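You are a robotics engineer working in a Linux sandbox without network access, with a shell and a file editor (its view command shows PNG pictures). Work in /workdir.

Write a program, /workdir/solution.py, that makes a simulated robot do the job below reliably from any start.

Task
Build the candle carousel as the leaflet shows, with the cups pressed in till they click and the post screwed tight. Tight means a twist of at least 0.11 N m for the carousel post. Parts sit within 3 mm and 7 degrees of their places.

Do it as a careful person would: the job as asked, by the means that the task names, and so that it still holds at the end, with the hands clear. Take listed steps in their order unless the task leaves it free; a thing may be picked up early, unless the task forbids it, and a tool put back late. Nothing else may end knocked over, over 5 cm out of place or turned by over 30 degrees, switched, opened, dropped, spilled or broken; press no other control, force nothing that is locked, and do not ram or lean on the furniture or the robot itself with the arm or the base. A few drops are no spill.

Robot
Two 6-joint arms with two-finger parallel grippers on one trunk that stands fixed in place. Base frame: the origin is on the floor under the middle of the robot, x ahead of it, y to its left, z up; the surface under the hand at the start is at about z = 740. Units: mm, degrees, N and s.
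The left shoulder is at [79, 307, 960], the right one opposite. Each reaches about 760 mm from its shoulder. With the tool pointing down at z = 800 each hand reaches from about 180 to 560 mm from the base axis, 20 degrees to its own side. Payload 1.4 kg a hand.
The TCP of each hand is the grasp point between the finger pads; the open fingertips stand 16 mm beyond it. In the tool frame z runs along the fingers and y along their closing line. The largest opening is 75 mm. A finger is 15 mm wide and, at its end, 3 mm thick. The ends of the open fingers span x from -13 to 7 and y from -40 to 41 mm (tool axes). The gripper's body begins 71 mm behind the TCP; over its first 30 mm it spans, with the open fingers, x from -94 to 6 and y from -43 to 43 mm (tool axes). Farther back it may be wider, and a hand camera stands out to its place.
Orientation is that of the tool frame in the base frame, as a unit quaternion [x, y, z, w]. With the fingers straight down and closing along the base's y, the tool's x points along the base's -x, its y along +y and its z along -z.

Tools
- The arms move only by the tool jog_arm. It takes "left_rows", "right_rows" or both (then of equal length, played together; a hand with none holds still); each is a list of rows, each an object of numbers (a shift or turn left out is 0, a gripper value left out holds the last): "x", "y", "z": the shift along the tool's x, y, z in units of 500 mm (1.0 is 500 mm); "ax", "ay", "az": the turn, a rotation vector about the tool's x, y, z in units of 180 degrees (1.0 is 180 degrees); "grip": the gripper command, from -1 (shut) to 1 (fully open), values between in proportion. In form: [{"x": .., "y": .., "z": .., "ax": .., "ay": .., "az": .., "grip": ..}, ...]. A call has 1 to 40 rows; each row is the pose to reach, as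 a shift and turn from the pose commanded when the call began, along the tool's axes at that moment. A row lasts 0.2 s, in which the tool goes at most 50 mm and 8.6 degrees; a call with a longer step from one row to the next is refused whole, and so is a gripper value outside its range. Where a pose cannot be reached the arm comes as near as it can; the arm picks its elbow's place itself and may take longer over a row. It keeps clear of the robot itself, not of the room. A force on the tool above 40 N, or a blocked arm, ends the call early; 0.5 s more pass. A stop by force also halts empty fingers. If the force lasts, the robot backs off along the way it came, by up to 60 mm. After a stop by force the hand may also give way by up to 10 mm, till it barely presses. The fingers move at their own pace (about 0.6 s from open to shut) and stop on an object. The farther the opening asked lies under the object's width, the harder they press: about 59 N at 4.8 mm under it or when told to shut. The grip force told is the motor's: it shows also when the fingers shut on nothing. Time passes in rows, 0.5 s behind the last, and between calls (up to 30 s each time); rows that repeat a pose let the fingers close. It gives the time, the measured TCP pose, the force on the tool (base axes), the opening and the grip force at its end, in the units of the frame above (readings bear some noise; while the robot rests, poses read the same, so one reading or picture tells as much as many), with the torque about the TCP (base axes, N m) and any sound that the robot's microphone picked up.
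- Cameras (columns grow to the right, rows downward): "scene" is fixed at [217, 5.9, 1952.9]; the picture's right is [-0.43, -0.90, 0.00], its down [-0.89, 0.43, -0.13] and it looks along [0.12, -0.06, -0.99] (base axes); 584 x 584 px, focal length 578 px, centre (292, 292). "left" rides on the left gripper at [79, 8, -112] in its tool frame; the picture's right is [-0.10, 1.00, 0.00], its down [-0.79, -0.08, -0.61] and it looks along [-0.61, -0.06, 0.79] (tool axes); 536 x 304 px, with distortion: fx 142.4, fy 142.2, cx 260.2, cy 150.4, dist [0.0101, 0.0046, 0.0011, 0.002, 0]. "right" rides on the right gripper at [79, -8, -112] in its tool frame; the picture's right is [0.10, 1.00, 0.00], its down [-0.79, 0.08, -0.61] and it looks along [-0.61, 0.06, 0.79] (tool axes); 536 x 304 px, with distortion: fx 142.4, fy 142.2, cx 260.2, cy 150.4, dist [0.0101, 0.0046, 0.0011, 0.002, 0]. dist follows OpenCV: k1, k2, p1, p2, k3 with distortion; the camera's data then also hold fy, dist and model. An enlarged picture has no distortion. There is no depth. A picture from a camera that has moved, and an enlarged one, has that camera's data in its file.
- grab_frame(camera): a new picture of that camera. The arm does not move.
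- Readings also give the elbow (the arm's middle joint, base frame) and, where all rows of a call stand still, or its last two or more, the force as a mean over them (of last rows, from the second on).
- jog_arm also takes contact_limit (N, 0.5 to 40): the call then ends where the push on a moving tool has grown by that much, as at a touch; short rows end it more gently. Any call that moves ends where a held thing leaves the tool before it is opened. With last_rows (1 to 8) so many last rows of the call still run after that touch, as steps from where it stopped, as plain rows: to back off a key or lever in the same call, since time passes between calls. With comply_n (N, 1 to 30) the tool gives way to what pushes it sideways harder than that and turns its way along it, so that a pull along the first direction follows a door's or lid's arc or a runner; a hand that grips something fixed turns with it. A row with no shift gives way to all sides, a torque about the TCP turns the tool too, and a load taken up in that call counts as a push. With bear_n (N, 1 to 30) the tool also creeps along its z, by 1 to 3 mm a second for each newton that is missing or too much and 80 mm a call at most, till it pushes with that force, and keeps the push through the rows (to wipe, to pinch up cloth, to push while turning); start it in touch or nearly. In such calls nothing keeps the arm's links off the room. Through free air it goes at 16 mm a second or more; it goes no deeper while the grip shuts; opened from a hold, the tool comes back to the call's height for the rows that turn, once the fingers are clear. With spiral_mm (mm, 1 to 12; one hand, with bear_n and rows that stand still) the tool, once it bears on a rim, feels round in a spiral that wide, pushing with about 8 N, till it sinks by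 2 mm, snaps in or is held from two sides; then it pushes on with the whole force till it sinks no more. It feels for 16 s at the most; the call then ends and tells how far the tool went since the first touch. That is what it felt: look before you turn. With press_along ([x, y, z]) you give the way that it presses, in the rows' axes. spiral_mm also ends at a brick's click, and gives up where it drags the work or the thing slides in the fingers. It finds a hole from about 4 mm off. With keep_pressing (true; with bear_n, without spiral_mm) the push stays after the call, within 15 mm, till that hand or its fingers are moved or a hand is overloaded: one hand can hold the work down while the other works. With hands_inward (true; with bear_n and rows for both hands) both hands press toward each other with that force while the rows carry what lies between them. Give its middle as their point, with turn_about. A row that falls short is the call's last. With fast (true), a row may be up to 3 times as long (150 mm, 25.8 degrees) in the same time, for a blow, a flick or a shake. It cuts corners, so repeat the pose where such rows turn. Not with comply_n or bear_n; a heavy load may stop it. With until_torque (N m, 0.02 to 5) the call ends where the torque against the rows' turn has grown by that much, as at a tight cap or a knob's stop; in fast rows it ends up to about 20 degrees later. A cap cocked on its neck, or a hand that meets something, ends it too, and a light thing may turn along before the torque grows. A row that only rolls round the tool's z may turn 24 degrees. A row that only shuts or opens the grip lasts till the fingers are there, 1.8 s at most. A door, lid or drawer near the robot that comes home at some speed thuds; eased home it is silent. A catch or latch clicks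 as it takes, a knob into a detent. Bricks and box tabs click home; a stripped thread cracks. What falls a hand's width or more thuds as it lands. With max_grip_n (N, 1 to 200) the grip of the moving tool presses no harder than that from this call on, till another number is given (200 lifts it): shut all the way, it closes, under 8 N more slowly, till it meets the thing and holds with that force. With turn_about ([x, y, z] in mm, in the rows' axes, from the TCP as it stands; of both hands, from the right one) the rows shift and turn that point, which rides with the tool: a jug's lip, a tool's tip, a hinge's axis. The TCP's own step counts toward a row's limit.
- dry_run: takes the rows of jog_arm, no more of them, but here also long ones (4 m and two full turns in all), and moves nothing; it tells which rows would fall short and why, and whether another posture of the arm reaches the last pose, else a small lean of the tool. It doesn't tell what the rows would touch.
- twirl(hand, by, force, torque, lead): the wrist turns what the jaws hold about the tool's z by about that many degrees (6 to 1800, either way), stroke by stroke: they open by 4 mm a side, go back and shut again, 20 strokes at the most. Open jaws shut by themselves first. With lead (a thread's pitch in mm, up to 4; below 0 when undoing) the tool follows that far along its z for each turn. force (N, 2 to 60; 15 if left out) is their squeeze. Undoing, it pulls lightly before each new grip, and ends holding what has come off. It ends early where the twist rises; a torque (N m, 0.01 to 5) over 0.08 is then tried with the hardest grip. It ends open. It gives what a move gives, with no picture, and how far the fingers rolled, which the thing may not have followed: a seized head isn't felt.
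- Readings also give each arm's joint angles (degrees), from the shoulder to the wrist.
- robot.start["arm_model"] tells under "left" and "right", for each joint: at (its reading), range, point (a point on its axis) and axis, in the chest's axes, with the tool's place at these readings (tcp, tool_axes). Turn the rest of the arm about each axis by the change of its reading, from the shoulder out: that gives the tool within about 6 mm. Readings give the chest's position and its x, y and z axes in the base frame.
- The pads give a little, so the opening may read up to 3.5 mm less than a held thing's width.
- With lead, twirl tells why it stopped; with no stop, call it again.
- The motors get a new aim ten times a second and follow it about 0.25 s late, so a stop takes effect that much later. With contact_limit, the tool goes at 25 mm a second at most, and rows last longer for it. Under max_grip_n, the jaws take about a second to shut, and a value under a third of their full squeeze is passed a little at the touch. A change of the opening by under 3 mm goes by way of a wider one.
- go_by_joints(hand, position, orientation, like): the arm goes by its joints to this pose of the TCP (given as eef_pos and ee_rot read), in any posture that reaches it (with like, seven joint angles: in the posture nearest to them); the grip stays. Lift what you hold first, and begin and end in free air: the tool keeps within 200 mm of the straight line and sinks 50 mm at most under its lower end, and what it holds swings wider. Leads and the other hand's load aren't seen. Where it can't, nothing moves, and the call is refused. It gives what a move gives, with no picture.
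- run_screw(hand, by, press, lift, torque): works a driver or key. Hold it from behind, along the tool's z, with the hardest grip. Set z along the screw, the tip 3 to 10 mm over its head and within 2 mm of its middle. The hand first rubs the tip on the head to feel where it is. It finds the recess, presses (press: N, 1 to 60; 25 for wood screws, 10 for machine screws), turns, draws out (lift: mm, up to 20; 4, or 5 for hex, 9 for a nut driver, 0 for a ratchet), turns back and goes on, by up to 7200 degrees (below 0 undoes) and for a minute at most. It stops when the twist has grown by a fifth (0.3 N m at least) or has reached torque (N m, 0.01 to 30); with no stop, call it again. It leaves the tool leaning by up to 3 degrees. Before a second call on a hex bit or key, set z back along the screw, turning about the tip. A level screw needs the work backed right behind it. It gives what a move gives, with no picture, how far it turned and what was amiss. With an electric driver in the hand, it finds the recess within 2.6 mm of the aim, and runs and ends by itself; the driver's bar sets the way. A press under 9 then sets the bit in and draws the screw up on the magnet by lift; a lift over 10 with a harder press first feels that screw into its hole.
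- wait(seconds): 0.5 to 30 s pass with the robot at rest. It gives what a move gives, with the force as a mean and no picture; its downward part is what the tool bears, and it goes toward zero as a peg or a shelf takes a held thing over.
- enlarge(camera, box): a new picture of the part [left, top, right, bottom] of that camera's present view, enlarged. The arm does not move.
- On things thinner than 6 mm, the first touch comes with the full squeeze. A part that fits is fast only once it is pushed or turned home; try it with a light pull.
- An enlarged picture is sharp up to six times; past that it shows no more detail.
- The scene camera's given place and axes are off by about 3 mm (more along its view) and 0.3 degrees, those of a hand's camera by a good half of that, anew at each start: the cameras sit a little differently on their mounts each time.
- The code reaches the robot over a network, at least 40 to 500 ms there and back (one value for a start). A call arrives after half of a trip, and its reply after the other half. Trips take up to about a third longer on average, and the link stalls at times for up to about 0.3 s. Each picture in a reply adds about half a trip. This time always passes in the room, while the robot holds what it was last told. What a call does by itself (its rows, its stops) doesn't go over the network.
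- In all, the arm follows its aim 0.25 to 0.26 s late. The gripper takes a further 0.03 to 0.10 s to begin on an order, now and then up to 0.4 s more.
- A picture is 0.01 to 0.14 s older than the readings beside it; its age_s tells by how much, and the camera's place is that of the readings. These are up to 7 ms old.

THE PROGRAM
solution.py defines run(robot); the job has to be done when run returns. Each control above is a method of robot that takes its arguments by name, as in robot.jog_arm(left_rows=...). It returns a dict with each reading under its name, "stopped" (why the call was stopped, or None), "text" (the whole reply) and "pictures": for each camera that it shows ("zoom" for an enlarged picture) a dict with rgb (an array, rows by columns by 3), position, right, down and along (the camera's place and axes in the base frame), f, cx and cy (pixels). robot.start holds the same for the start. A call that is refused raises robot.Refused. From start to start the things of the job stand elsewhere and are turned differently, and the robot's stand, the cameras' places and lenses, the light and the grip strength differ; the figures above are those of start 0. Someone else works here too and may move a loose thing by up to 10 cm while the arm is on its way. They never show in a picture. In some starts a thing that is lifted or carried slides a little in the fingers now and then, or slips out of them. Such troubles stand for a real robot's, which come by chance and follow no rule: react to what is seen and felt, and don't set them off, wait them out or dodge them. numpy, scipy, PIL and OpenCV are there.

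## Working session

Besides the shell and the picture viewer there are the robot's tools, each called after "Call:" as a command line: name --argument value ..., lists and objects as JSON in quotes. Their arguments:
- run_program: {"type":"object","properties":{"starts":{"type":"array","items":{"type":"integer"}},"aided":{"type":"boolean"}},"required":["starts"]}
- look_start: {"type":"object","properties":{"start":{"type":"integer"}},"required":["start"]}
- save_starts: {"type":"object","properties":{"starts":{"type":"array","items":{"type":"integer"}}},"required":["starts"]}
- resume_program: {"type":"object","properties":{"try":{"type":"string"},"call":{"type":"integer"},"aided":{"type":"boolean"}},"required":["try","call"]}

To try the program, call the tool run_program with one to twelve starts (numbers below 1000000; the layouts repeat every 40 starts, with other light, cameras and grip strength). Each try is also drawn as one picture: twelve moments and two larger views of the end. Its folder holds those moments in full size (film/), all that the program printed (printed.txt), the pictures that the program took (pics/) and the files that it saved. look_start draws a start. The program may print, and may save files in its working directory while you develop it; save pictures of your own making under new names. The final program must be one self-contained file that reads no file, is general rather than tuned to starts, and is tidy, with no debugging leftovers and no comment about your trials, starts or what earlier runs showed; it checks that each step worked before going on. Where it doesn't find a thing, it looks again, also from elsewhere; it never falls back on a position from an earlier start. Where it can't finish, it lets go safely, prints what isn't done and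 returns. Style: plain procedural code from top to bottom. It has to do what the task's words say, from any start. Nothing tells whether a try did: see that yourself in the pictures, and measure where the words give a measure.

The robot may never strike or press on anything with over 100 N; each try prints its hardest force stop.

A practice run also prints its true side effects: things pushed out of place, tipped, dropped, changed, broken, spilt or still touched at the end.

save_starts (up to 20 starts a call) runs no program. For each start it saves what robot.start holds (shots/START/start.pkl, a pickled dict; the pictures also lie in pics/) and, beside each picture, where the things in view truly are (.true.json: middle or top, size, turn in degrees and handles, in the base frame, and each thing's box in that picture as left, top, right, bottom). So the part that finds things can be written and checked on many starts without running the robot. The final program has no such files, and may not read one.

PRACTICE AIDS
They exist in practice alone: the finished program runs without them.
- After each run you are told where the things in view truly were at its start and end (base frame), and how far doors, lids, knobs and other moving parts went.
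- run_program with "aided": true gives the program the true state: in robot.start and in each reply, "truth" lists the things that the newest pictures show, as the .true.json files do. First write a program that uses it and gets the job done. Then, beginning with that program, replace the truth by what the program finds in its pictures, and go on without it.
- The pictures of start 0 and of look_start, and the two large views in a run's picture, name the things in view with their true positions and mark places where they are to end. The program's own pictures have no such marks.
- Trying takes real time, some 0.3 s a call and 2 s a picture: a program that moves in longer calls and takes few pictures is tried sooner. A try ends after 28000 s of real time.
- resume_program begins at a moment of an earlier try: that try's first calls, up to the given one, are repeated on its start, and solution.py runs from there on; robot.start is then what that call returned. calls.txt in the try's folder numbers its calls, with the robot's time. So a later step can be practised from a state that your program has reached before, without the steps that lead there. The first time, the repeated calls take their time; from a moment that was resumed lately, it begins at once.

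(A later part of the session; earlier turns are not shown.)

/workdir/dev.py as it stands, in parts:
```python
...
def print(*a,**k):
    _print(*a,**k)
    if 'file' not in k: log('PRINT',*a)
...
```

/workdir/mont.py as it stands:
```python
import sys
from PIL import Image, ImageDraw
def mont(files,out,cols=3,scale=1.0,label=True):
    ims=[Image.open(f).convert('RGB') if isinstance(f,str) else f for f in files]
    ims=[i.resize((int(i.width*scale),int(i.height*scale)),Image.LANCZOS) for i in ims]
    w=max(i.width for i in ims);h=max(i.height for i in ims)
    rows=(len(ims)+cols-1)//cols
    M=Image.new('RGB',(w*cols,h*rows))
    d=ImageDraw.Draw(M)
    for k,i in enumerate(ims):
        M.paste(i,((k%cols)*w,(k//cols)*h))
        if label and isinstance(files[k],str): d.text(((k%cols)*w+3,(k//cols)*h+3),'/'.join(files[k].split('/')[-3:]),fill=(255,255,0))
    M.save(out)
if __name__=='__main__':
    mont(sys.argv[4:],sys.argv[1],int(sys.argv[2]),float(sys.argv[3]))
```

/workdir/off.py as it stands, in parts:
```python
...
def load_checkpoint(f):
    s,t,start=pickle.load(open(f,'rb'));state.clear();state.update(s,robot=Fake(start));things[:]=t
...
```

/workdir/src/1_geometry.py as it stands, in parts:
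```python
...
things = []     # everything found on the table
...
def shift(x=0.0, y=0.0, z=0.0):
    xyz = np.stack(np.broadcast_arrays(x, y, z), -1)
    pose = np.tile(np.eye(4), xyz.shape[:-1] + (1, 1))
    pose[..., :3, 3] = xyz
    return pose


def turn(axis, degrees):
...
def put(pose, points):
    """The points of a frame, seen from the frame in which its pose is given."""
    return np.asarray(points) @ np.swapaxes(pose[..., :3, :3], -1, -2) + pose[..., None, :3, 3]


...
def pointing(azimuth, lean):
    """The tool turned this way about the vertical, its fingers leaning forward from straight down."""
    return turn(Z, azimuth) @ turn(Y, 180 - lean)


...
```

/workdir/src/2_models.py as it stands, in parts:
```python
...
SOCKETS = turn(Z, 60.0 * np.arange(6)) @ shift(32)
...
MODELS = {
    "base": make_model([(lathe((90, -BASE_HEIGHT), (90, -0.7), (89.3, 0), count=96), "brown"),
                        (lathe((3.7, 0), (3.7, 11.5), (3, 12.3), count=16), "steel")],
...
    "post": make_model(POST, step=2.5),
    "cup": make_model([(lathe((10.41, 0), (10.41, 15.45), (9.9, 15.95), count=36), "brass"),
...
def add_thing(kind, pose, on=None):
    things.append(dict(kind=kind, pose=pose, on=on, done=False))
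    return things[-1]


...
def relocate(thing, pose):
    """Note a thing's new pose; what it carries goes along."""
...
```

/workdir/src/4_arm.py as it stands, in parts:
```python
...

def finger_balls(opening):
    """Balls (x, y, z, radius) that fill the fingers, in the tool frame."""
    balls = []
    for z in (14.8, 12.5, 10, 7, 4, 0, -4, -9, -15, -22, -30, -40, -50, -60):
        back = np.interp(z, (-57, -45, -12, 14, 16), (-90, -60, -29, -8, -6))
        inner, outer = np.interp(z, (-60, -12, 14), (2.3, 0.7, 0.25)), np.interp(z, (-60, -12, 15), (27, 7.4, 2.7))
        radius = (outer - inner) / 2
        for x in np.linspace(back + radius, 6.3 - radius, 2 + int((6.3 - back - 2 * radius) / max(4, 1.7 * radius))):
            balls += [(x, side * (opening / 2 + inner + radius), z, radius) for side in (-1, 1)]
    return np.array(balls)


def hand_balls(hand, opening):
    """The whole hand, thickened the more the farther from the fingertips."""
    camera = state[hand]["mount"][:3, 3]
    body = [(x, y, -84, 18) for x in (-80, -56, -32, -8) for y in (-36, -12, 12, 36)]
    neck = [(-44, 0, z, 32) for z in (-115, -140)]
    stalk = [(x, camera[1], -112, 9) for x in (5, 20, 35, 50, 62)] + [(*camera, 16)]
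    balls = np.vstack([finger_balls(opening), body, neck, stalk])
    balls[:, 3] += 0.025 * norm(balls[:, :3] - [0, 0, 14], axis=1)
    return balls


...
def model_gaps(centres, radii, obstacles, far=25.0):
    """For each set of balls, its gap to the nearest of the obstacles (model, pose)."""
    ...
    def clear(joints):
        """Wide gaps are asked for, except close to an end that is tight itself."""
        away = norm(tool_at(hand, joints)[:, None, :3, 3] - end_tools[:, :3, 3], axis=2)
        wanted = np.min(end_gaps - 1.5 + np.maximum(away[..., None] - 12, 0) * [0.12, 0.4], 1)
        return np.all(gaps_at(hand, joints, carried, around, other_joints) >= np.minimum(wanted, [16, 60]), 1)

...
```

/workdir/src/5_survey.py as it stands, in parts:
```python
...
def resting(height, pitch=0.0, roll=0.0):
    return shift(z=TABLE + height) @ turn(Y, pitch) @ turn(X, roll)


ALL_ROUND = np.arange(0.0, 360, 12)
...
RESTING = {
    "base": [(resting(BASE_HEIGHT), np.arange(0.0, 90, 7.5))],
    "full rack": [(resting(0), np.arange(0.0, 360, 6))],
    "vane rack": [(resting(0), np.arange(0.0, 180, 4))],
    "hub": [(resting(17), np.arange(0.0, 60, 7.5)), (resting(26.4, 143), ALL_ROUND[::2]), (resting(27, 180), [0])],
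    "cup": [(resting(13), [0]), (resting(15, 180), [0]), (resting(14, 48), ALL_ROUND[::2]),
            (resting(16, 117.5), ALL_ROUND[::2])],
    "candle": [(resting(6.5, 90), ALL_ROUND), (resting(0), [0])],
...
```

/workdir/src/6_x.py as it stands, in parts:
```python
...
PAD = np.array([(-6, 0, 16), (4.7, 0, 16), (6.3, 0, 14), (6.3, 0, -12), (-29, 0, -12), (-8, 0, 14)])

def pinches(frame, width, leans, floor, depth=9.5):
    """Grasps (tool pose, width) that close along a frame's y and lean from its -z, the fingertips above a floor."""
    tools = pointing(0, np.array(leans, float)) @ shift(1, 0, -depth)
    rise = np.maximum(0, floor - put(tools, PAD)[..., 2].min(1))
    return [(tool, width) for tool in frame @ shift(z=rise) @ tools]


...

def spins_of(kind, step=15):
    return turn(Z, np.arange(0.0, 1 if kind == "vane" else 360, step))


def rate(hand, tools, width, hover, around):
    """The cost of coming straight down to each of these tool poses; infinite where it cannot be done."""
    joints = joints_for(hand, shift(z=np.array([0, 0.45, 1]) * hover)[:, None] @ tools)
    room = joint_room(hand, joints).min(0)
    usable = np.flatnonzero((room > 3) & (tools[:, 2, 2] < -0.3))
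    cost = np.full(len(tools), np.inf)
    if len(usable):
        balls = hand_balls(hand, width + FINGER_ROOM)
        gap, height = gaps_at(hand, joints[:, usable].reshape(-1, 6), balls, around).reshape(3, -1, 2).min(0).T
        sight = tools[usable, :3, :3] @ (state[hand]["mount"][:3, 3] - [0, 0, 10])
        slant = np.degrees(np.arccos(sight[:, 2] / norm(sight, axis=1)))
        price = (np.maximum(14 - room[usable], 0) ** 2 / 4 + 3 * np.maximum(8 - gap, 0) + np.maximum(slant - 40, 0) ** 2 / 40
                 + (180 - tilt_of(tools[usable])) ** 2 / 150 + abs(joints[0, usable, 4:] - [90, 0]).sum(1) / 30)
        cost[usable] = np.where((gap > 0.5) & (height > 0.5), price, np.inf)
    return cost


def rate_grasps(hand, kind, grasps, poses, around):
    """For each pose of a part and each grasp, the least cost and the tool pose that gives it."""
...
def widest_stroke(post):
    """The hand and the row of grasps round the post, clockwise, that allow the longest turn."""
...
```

```bash
cd /workdir; python - <<'E'
s=open('src/6_x.py').read()
old=s[s.index('def pinches('):s.index('def spins_of(')]
new='''def pinches(kind, frame, width, floor, depth=9.5, leans=np.arange(-50, 111, 10)):
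    """Grasps (tool pose, width) that close along a frame's y and lean from its -z, the fingertips above a floor."""
    tools = pointing(0, leans.astype(float)) @ shift(1, 0, -depth)
    tools = frame @ shift(z=np.maximum(0, floor - put(tools, PAD)[..., 2].min(1))) @ tools
    balls = np.vstack([finger_balls(width + 2), finger_balls(width + FINGER_ROOM), BODY_BALLS])
    gaps = model_gaps(put(tools, balls[:, :3]), balls[:, 3], [(MODELS[kind], np.eye(4))])
    return [(tool, width) for tool in tools[gaps > 0.3]]


def vane_pinches():
    """Across the block's ends at the two corners that the blade leaves free, across its sides, and from top to peg."""
    grasps = []
    for flip in turn(Z, np.array([0.0, 180])):
        for corner in (shift(0, -2.5, 15) @ turn(X, 35), shift(0, 2.5, 7) @ turn(X, 215)):
            grasps += pinches("vane", corner @ turn(Z, 90) @ flip, 16, -2.3, 11, np.arange(-35, 41, 7.5))
        grasps += pinches("vane", shift(-1, 0, 10) @ flip, 12, -7, leans=np.arange(-30, 61, 15))
        for roll in (90, -90):
            grasps += pinches("vane", shift(z=3) @ turn(X, roll) @ flip, 30, -3, 12, np.arange(-30, 61, 15))
    return grasps


FINGER_ROOM = 12.0       # how much wider than the part the fingers open
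GRASPS = {
    "post": pinches("post", shift(z=146), 20, -20),
    "cup": pinches("cup", shift(z=8), 20.8, -6.5) + pinches("cup", shift(z=-10) @ turn(X, 180), 15.8, -3.5, 12),
    "candle": pinches("candle", shift(z=48), 12.5, -20),
    "hub": pinches("hub", shift(z=15), 22, -12),
    "vane": vane_pinches(),
}
# What each part goes on, its seats there, how deep it goes in, and how high above the seat the hand waits.
PARTS = {
    "post": dict(support="base", seats=[shift(z=4.5)], depth=8, hover=62),
    "cup": dict(support="base", seats=CUP_HOLES @ shift(z=6), depth=6, hover=35),
    "candle": dict(support="cup", seats=[shift(z=2)], depth=14, hover=45),
    "hub": dict(support="post", seats=[shift(z=179)], depth=32, hover=55),
    "vane": dict(support="hub", seats=SOCKETS, depth=12, hover=35),
}


'''
s=s.replace(old,new).replace("usable = np.flatnonzero((room > 3) & (tools[:, 2, 2] < -0.3))","usable = np.flatnonzero((room > 3) & (tools[:, 2, 2] < 0.05))")
open('src/6_x.py','w').write(s)
s=open('src/4_arm.py').read()
s=s.replace('''    body = [(x, y, -84, 18) for x in (-80, -56, -32, -8) for y in (-36, -12, 12, 36)]
    neck = [(-44, 0, z, 32) for z in (-115, -140)]
''','').replace("[finger_balls(opening), body, neck, stalk]","[finger_balls(opening), BODY_BALLS, stalk]").replace('''

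def finger_balls(''','''BODY_BALLS = np.array([(x, y, -84, 18) for x in (-80, -56, -32, -8) for y in (-36, -12, 12, 36)]
                      + [(-44, 0, z, 32) for z in (-115, -140)], float)


def finger_balls(''',1).replace("float)\n\nBODY_BALLS","float)\nBODY_BALLS")
open('src/4_arm.py','w').write(s)
s=open('src/5_survey.py').read()
s=s.replace('''[(resting(13), [0]), (resting(15, 180), [0]), (resting(14, 48), ALL_ROUND[::2]),
            (resting(16, 117.5), ALL_ROUND[::2])]''','''[(resting(12), [0]), (resting(16, 180), [0]), (resting(13.3, 45.5), ALL_ROUND[::2]),
            (resting(16.1, 116), ALL_ROUND[::2])]''')
open('src/5_survey.py','w').write(s)
E
cat > /tmp/l.py <<'E'
import sys;sys.path.insert(0,'/workdir')
from off import *
np.set_printoptions(precision=0,linewidth=200)
load_checkpoint('runs/027_start8/cp331.pkl')
print({k:len(v) for k,v in GRASPS.items()})
for k in ('post','cup','candle','hub'): print(k,[round(float(np.degrees(np.arctan2(g[0,2],-g[2,2])))) for g,w in GRASPS[k]])
for d in (260,300,340,380,420,460,500,540,580):
    things.clear();P=shift(60,-300,760)@turn(Z,35)@shift(d)
    b=add_thing('base',P);p=add_thing('post',P,b);out=[]
    az=np.arange(0,181,30.)
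    c,_=rate_grasps('right','cup',GRASPS['cup'],P@turn(Z,az)@shift(62,0,6),things);out.append(('cup',c.min(1)))
    c,_=rate_grasps('right','candle',GRASPS['candle'],P@turn(Z,az)@shift(62,0,8),things);out.append(('candle',c.min(1)))
    c,_=rate_grasps('right','hub',GRASPS['hub'],[P@shift(z=179)],things);out.append(('hub',c.min(1)))
    out.append(('stroke',5*len(widest_stroke(p)[1])))
    print(d,*[f'{a} {b}' for a,b in out])
np.set_printoptions(precision=0,linewidth=250)
G=[(g,w) for g,w in GRASPS['vane'] if w==16 and g[2,2]<0]
print('beta',np.array([np.degrees(np.arctan2(g[1,2],-g[2,2])) for g,w in G]));print('camz',np.array([np.sign(g[1,0]) for g,w in G]))
for d in (300,380,460,540):
  for last in (0,1):
    things.clear();P=shift(60,-300,760)@turn(Z,35)@shift(d)
    b=add_thing('base',P);p=add_thing('post',P,b);h=add_thing('hub',P@shift(z=179),p)
    for k in range(1,6 if last else 5): add_thing('vane',h['pose']@SOCKETS[k],h)
    C=[]
    for a in np.arange(0,360,15.):
        relocate(h,P@shift(z=179)@turn(Z,a));C.append(rate_grasps('right','vane',G,[h['pose']@SOCKETS[0]],things)[0][0])
    print(d,last,np.min(C,0))
things.clear()
for d in (250,330,410,490):
    P=shift(60,-300,0)@turn(Z,0)@shift(d)@turn(Z,np.arange(0,360,15.))@RESTING['vane'][0][0]
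    c=rate_grasps('right','vane',G,P,[])[0];print('pick',d,c.min(0),'\n  nyaw',(c<40).sum(0))
E
time python /tmp/l.py
```

```text
{'post': 17, 'cup': 29, 'candle': 17, 'hub': 16, 'vane': 85}
post [-50, -40, -30, -20, -10, 0, 10, 20, 30, 40, 50, 60, 70, 80, 90, 100, 110]
cup [-50, -40, -30, -20, -10, 0, 10, 20, 30, 40, 50, 60, 70, 80, 90, 100, 110, -130, -150, -160, -170, 180, 170, 160, 150, 100, 90, 80, 70]
candle [-50, -40, -30, -20, -10, 0, 10, 20, 30, 40, 50, 60, 70, 80, 90, 100, 110]
hub [-50, -40, -30, -20, -10, 0, 10, 20, 30, 40, 50, 60, 70, 80, 90, 100]
260 cup [ 4.  4.  3.  4.  6. 19.  9.] candle [ 0.  1.  0.  0.  3. 14.  4.] hub [1.] stroke 255
300 cup [4. 4. 3. 4. 4. 7. 7.] candle [0. 1. 0. 1. 1. 6. 4.] hub [1.] stroke 245
340 cup [4. 4. 3. 4. 5. 6. 7.] candle [0. 1. 0. 1. 1. 3. 4.] hub [1.] stroke 240
380 cup [4. 4. 3. 4. 5. 6. 7.] candle [0. 1. 0. 1. 2. 3. 4.] hub [5.] stroke 240
420 cup [5. 5. 3. 4. 5. 6. 7.] candle [2. 2. 2. 1. 2. 3. 4.] hub [7.] stroke 185
460 cup [13.  7.  6.  4.  5.  6.  7.] candle [10.  7.  3.  3.  2.  3.  4.] hub [7.] stroke 145
500 cup [32. 12.  8.  8.  5.  6.  7.] candle [22. 11.  7.  4.  2.  3.  4.] hub [13.] stroke 115
540 cup [ 43. 103.  20.  10.  13.   6.   7.] candle [35. 36. 22. 10.  9.  3.  4.] hub [25.] stroke 55
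580 cup [ inf 111.  71.  44.  14.  14.   7.] candle [ inf 107.  66.  44.  10.  10.   6.] hub [63.] stroke 10
beta [-0.  8. 15. 22. 30. 38. 45. 53. 60. 67. 75. 70. 62. 55. 48. 40. 32. 25. 17. 10.  3. -5.]
camz [-1. -1. -1. -1. -1. -1. -1. -1. -1. -1. -1.  1.  1.  1.  1.  1.  1.  1.  1.  1.  1.  1.]
300 0 [ 24.  18.  20.  26.  36.  50.  66.  86. 109. 136. 169.  inf  inf  39.  35.  30.  27.  24.  22.  21.  24.  19.]
300 1 [24. 18. 20. 26. 36. 50. 67. 91. inf inf inf inf inf inf inf inf inf inf inf 25. 24. 19.]
380 0 [ 31.  20.  20.  26.  36.  50.  66.  86. 108. 136. 166.  inf  inf  38.  34.  30.  28.  24.  22.  23.  27.  29.]
380 1 [31. 20. 20. 26. 36. 50. 67. 91. inf inf inf inf inf inf inf inf inf inf inf 26. 27. 29.]
460 0 [ inf  inf  23.  26.  36.  50.  66.  86. 108. 136. 166.  inf  inf  39.  35.  31.  29.  27.  30.  36.  inf  inf]
460 1 [inf inf 23. 26. 36. 50. 67. 91. inf inf inf inf inf inf inf inf inf inf inf 39. inf inf]
540 0 [ inf  inf  inf  inf  44.  50.  66.  86. 108. 136. 166.  inf  inf  47.  40.  36.  34.  33.  inf  inf  inf  inf]
540 1 [inf inf inf inf 44. 50. 67. 91. inf inf inf inf inf inf inf inf inf inf inf inf inf inf]
pick 250 [inf inf inf inf inf 11.  7.  4.  2.  1.  0.  1.  4. 10. 20. 33. 50. 70. inf inf inf inf] 
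  nyaw [ 0  0  0  0  0 17 18 19 19 17 17 15 13 10  9  5  0  0  0  0  0  0]
pick 330 [inf inf inf inf inf 12.  8.  4.  2.  1.  0.  1.  3.  9. 18. 31. 47. 69. inf inf inf inf] 
  nyaw [ 0  0  0  0  0 13 16 17 17 17 17 15 15 14 13 12  0  0  0  0  0  0]
pick 410 [inf inf inf inf inf 13.  9.  6.  3.  1.  0.  1.  3.  8. 18. 31. 47. 67. inf inf inf inf] 
  nyaw [ 0  0  0  0  0  8  9 11 13 17 17 15 15 15 13 13  0  0  0  0  0  0]
pick 490 [inf inf inf inf inf 14. 10.  7.  5.  3.  2.  0.  3.  8. 18. 31. 47. 67. inf inf inf inf] 
  nyaw [ 0  0  0  0  0  5  5  5  7  7  8 15 15 14 13 12  0  0  0  0  0  0]
real	0m12.714s
user	0m19.063s
sys	0m0.214s
```

```bash
cd /workdir && ls && wc -l src/*.py dev.py ex.py && cat src/1_geometry.py src/2_models.py
```

```text
__pycache__
build.sh
bund.py
dev.py
e1.py
e1b.py
e2.py
e3.py
e4.py
e5.py
e6.py
e7.py
e8.py
ex.py
lib0.py
mont.py
off.py
old
pics
plot.py
runs
shape.py
shots
solution.py
src
start0
tr.py
v
vis0.py
x1.py
x2.py
x3.py
  132 src/1_geometry.py
  140 src/2_models.py
  270 src/3_vision.py
  281 src/4_arm.py
  257 src/5_survey.py
  228 src/6_x.py
   87 dev.py
   33 ex.py
 1428 total
"""Build the candle carousel: post, four cups, four candles, hub and six vanes.

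Poses are 4x4 matrices in the base frame; units are mm, degrees and N.
"""
import cv2
import numpy as np
from numpy.linalg import inv, norm
from scipy.optimize import least_squares
from scipy.sparse.csgraph import dijkstra
from scipy.spatial import ConvexHull
from scipy.spatial.transform import Rotation

TABLE = 740.0
HANDS = ("left", "right")
SIDE = {"left": 1.0, "right": -1.0}
X, Y, Z = 0, 1, 2

state = {}      # the robot, its last readings and what is known about each arm
things = []     # everything found on the table
dice = np.random.default_rng(0)


class Trouble(Exception):
    """A step did not work out."""


# ---------------------------------------------------------------- geometry

def shift(x=0.0, y=0.0, z=0.0):
    xyz = np.stack(np.broadcast_arrays(x, y, z), -1)
    pose = np.tile(np.eye(4), xyz.shape[:-1] + (1, 1))
    pose[..., :3, 3] = xyz
    return pose


def turn(axis, degrees):
    angle = np.radians(degrees)
    i, j = (axis + 1) % 3, (axis + 2) % 3
    pose = np.tile(np.eye(4), np.shape(angle) + (1, 1))
    pose[..., i, i] = pose[..., j, j] = np.cos(angle)
    pose[..., j, i] = np.sin(angle)
    pose[..., i, j] = -np.sin(angle)
    return pose


def pose_of(rotation, position):
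    pose = shift(*position)
    pose[:3, :3] = rotation
    return pose


def put(pose, points):
    """The points of a frame, seen from the frame in which its pose is given."""
    return np.asarray(points) @ np.swapaxes(pose[..., :3, :3], -1, -2) + pose[..., None, :3, 3]


def as_step(pose):
    """A pose as shift and rotation vector."""
    return np.r_[pose[:3, 3], Rotation.from_matrix(pose[:3, :3]).as_rotvec(degrees=True)]


def from_step(step):
    return pose_of(Rotation.from_rotvec(step[3:], degrees=True).as_matrix(), step[:3])


def yaw_of(pose):
    return np.degrees(np.arctan2(pose[..., 1, 0], pose[..., 0, 0]))


def tilt_of(pose):
    return np.degrees(np.arccos(np.clip(pose[..., 2, 2], -1, 1)))


def wrap(degrees, period=360.0):
    return (degrees + period / 2) % period - period / 2


def grid(*axes):
    """All combinations of the given values, as one flat array for each."""
    return [a.ravel() for a in np.meshgrid(*axes, indexing="ij")]


# ---------------------------------------------------------------- kinematics

JOINT_LOW = np.array([-148.0, -88, 2, -88, 2, -118])
JOINT_HIGH = np.array([173.0, 118, 175, 88, 178, 118])
UPPER_ARM, FOREARM, ELBOW_OFFSET, WRIST = 264.0, 245.0, 60.0, 74.0
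FLANGE = shift(166.3, 0, -44) @ turn(Y, 90)


def arm_root(hand):
    return shift(60, 300 * SIDE[hand], 960) @ shift(*state[hand]["root"])


def links(hand, joints):
    """The frames of upper arm, forearm, wrist and tool."""
    s = SIDE[hand]
    q = np.moveaxis(np.asarray(joints, float), -1, 0)
    upper = arm_root(hand) @ turn(Z, -s * q[0]) @ shift(20) @ turn(Y, q[1])
    fore = upper @ shift(z=UPPER_ARM) @ turn(Y, q[2] - 90)
    wrist = fore @ shift(FOREARM, 0, ELBOW_OFFSET) @ turn(Y, q[3])
    tool = wrist @ shift(WRIST) @ turn(Z, s * (q[4] - 90)) @ turn(X, -s * q[5]) @ FLANGE
    return upper, fore, wrist, tool


def pointing(azimuth, lean):
    """The tool turned this way about the vertical, its fingers leaning forward from straight down."""
    return turn(Z, azimuth) @ turn(Y, 180 - lean)


def tool_at(hand, joints):
    return links(hand, joints)[3]


def joints_for(hand, tool):
    """Joint angles for tool poses; NaN where the arm is too short."""
    s = SIDE[hand]
    centre = inv(arm_root(hand)) @ tool @ inv(FLANGE)
    bearing = np.degrees(np.arctan2(centre[..., 1, 3], centre[..., 0, 3]))
    m = turn(Z, -bearing) @ centre
    pitch = np.arctan2(-m[..., 2, 0], m[..., 0, 0])
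    out = m[..., 0, 3] - 20 - WRIST * np.cos(pitch)
    up = m[..., 2, 3] + WRIST * np.sin(pitch)
    fore = np.hypot(FOREARM, ELBOW_OFFSET)
    cosine = (out ** 2 + up ** 2 - UPPER_ARM ** 2 - fore ** 2) / (2 * UPPER_ARM * fore)
    bend = np.arccos(np.where(abs(cosine) < 1, cosine, np.nan))
    shoulder = np.arctan2(out, up) - np.arctan2(fore * np.sin(bend), UPPER_ARM + fore * np.cos(bend))
    elbow = bend + np.arctan2(ELBOW_OFFSET, FOREARM)
    swing = np.arcsin(np.clip(m[..., 1, 0], -1, 1))
    roll = np.arctan2(-m[..., 1, 2], m[..., 1, 1])
    return np.degrees(np.stack([-s * np.radians(bearing), shoulder, elbow, pitch - shoulder - elbow + np.pi / 2,
                                np.pi / 2 + s * swing, -s * roll], -1))


# ---------------------------------------------------------------- shapes of the things

def ring(radius, z=0.0, count=24):
    angle = np.arange(count) * 2 * np.pi / count
    return np.c_[radius * np.cos(angle), radius * np.sin(angle), np.full(count, z)]


def lathe(*profile, count=24):
    return np.vstack([ring(radius, z, count) for radius, z in profile])


def oblong(half_x, half_y, z=0.0):
    return np.array([[half_x, half_y, z], [-half_x, half_y, z], [-half_x, -half_y, z], [half_x, -half_y, z]], float)


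def slab(xs, ys, zs):
    return np.column_stack(grid(xs, ys, zs)).astype(float)


def make_model(solids, holes=(), step=1.2):
    """A shape of convex solids (corners, colour) and holes in the first one, with points sampled along all edges.

    A hole is its outline on top and, if it is chamfered, the outline below the chamfer.
    """
    edges, planes = [], []
    for number, (corners, _) in enumerate(solids):
        hull = ConvexHull(corners)
        planes.append(np.unique(hull.equations.round(5), axis=0))
        for face, (vertices, neighbours) in enumerate(zip(hull.simplices, hull.neighbors)):
            for k, other in enumerate(neighbours):
                first, second = hull.equations[[face, other], :3]
                if other > face and first @ second < 0.99999:
                    edges.append(np.r_[corners[np.delete(vertices, k)].ravel(), first, second, number])
    for hole in holes:
        for outline in hole:
            for start, end, top in zip(outline, np.roll(outline, -1, 0), hole[0]):
                facing = np.array([0, 0, 1.0]) if np.all(start == top) else np.cross(top - start, end - start)
                edges.append(np.r_[start, end, np.tile(facing / norm(facing), 2), -1])
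    edges = np.array(edges)
    length = norm(edges[:, 3:6] - edges[:, :3], axis=1)
    count = np.maximum(1, np.round(length / step)).astype(int)
    where = np.concatenate([(np.arange(n) + 0.5) / n for n in count])[:, None]
    each = np.repeat(edges, count, 0)
    span = each[:, 3:6] - each[:, :3]
    corners = np.vstack([solid[0] for solid in solids])
    middle = (corners.min(0) + corners.max(0)) / 2
    return dict(solids=solids, holes=holes, planes=planes, corners=corners, middle=middle,
                radius=norm(corners - middle, axis=1).max(), point=each[:, :3] + where * span,
                along=span / norm(span, axis=1, keepdims=True), first=each[:, 6:9], second=each[:, 9:12],
                solid=each[:, 12].astype(int), length=np.repeat(length / count, count))


def vane_solids():
    """Block, peg and pitched blade; the origin is under the block, x runs along the blade."""
    block = np.vstack([oblong(7.35, 5.35, z) for z in (0, 18)]
                      + [oblong(a, b, z) for z in (0.65, 17.35) for a, b in ((8, 5.35), (7.35, 6))])
    peg = np.vstack([oblong(6, 3.5), oblong(6, 3.5, -10.5), oblong(4.8, 2.3, -12)])
    arc = np.radians([0, 22, 44, 66, 88, 105])
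    half = np.vstack([[8, 5.2], np.c_[60 + 12 * np.cos(arc), 6.4 + 12 * np.sin(arc)]])
    blade = [(x, side * y, z) for x, y in half for side in (-1, 1) for z in (-1.2, 1.2)]
    return [(block, "wood"), (peg, "wood"), (put(BLADE, blade), "white")]


def finger_solids(opening):
    """The two fingers in the tool frame, each as a tip and a root."""
    tip = slab((-6, 4.7), (0.25, 2.5), [16]), slab((-8, 6.3), (0.25, 3), [14])
    middle = slab((-29, 6.3), (0.7, 7.4), [-12])
    root = slab((-75, 6.2), (2.3, 26), [-55])
    return [(np.vstack(part) * [1, side, 1] + [0, side * opening / 2, 0], "dark")
            for part in ((*tip, middle), (middle, root)) for side in (-1, 1)]


def holes_at(seats, *outlines):
    return [[put(seat, outline) for outline in outlines] for seat in seats]


def moved(solids, pose):
    return [(put(pose, corners), colour) for corners, colour in solids]


BLADE = shift(z=11) @ turn(X, 35)
BASE_HEIGHT = 20.0
CUP_HOLES = turn(Z, 90.0 * np.arange(4)) @ shift(62.2)
SOCKETS = turn(Z, 60.0 * np.arange(6)) @ shift(32)
RACKED_CANDLES = shift(40.0 * np.arange(4) - 90, 0, 8)
RACKED_POST = shift(85, 0, 8)

CANDLE = [(lathe((6.25, 0), (6.25, 65), (1.5, 74)), "red")]
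POST = [(lathe((10, 14.5), (10, 159), (8, 161)), "wood"), (lathe((12.3, 0), (13, 0.7), (13, 12.5), (11, 14.5)), "brass"),
        (lathe((3, 161), (3, 193), (2, 194), count=12), "steel")]
CANDLE_RACK = [(slab((-114.6, 114.6), (-29.8, 29.8), (0, 27.6)), "wood")]
RACK_HOLES = holes_at(RACKED_CANDLES, ring(8.1, 19.6)) + holes_at([RACKED_POST], ring(14.8, 19.6))
MODELS = {
    "base": make_model([(lathe((90, -BASE_HEIGHT), (90, -0.7), (89.3, 0), count=96), "brown"),
                        (lathe((3.7, 0), (3.7, 11.5), (3, 12.3), count=16), "steel")],
                       holes_at(CUP_HOLES, ring(9.45), ring(8.28, -1.3)), 2.0),
    "post": make_model(POST, step=2.5),
    "cup": make_model([(lathe((10.41, 0), (10.41, 15.45), (9.9, 15.95), count=36), "brass"),
                       (lathe((17.9, 0), (17.9, -0.8), (10.3, -6), count=48), "brass"),
                       (lathe((7.9, -6), (7.9, -11), (7, -12)), "brass")], [[ring(8.23, 15.95), ring(6.77, 14.1)]]),
    "candle": make_model(CANDLE),
    "hub": make_model([(lathe((44, -17), (44, 0), count=48), "brown"), (lathe((11, 0), (11, 24), (8, 27)), "brown")],
                      holes_at(SOCKETS, oblong(7.45, 4.95), oblong(6.2, 3.65, -1.3))),
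    "vane": make_model(vane_solids()),
    "candle rack": make_model(CANDLE_RACK, RACK_HOLES, 3),
    "full rack": make_model(CANDLE_RACK + moved(POST, RACKED_POST)
                            + [solid for seat in RACKED_CANDLES for solid in moved(CANDLE, seat)], RACK_HOLES, 3),
    "vane rack": make_model([(slab((-149.6, 149.6), (-19.8, 19.8), (0, 25.6)), "wood")],
                            holes_at(shift(50.0 * np.arange(6) - 125, 0, 25.6), oblong(4.2, 6.6)), 3),
    "leaflet": make_model([(np.vstack([slab((0, 300), (-215, 215), [0]), slab((150, 160), (-215, 215), [265])]),
                            "white")], step=8),
}


def add_thing(kind, pose, on=None):
    things.append(dict(kind=kind, pose=pose, on=on, done=False))
    return things[-1]


def all_of(kind):
    return [thing for thing in things if thing["kind"] == kind]


def relocate(thing, pose):
    """Note a thing's new pose; what it carries goes along."""
    change = pose @ inv(thing["pose"])
    thing["pose"] = pose
    for other in things:
        if other["on"] is thing:
            relocate(other, change @ other["pose"])


def middle_of(thing):
    return put(thing["pose"], [MODELS[thing["kind"]]["middle"]])[0]


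def others(*left_out):
    return [thing for thing in things if not any(thing is one for one in left_out)]
```

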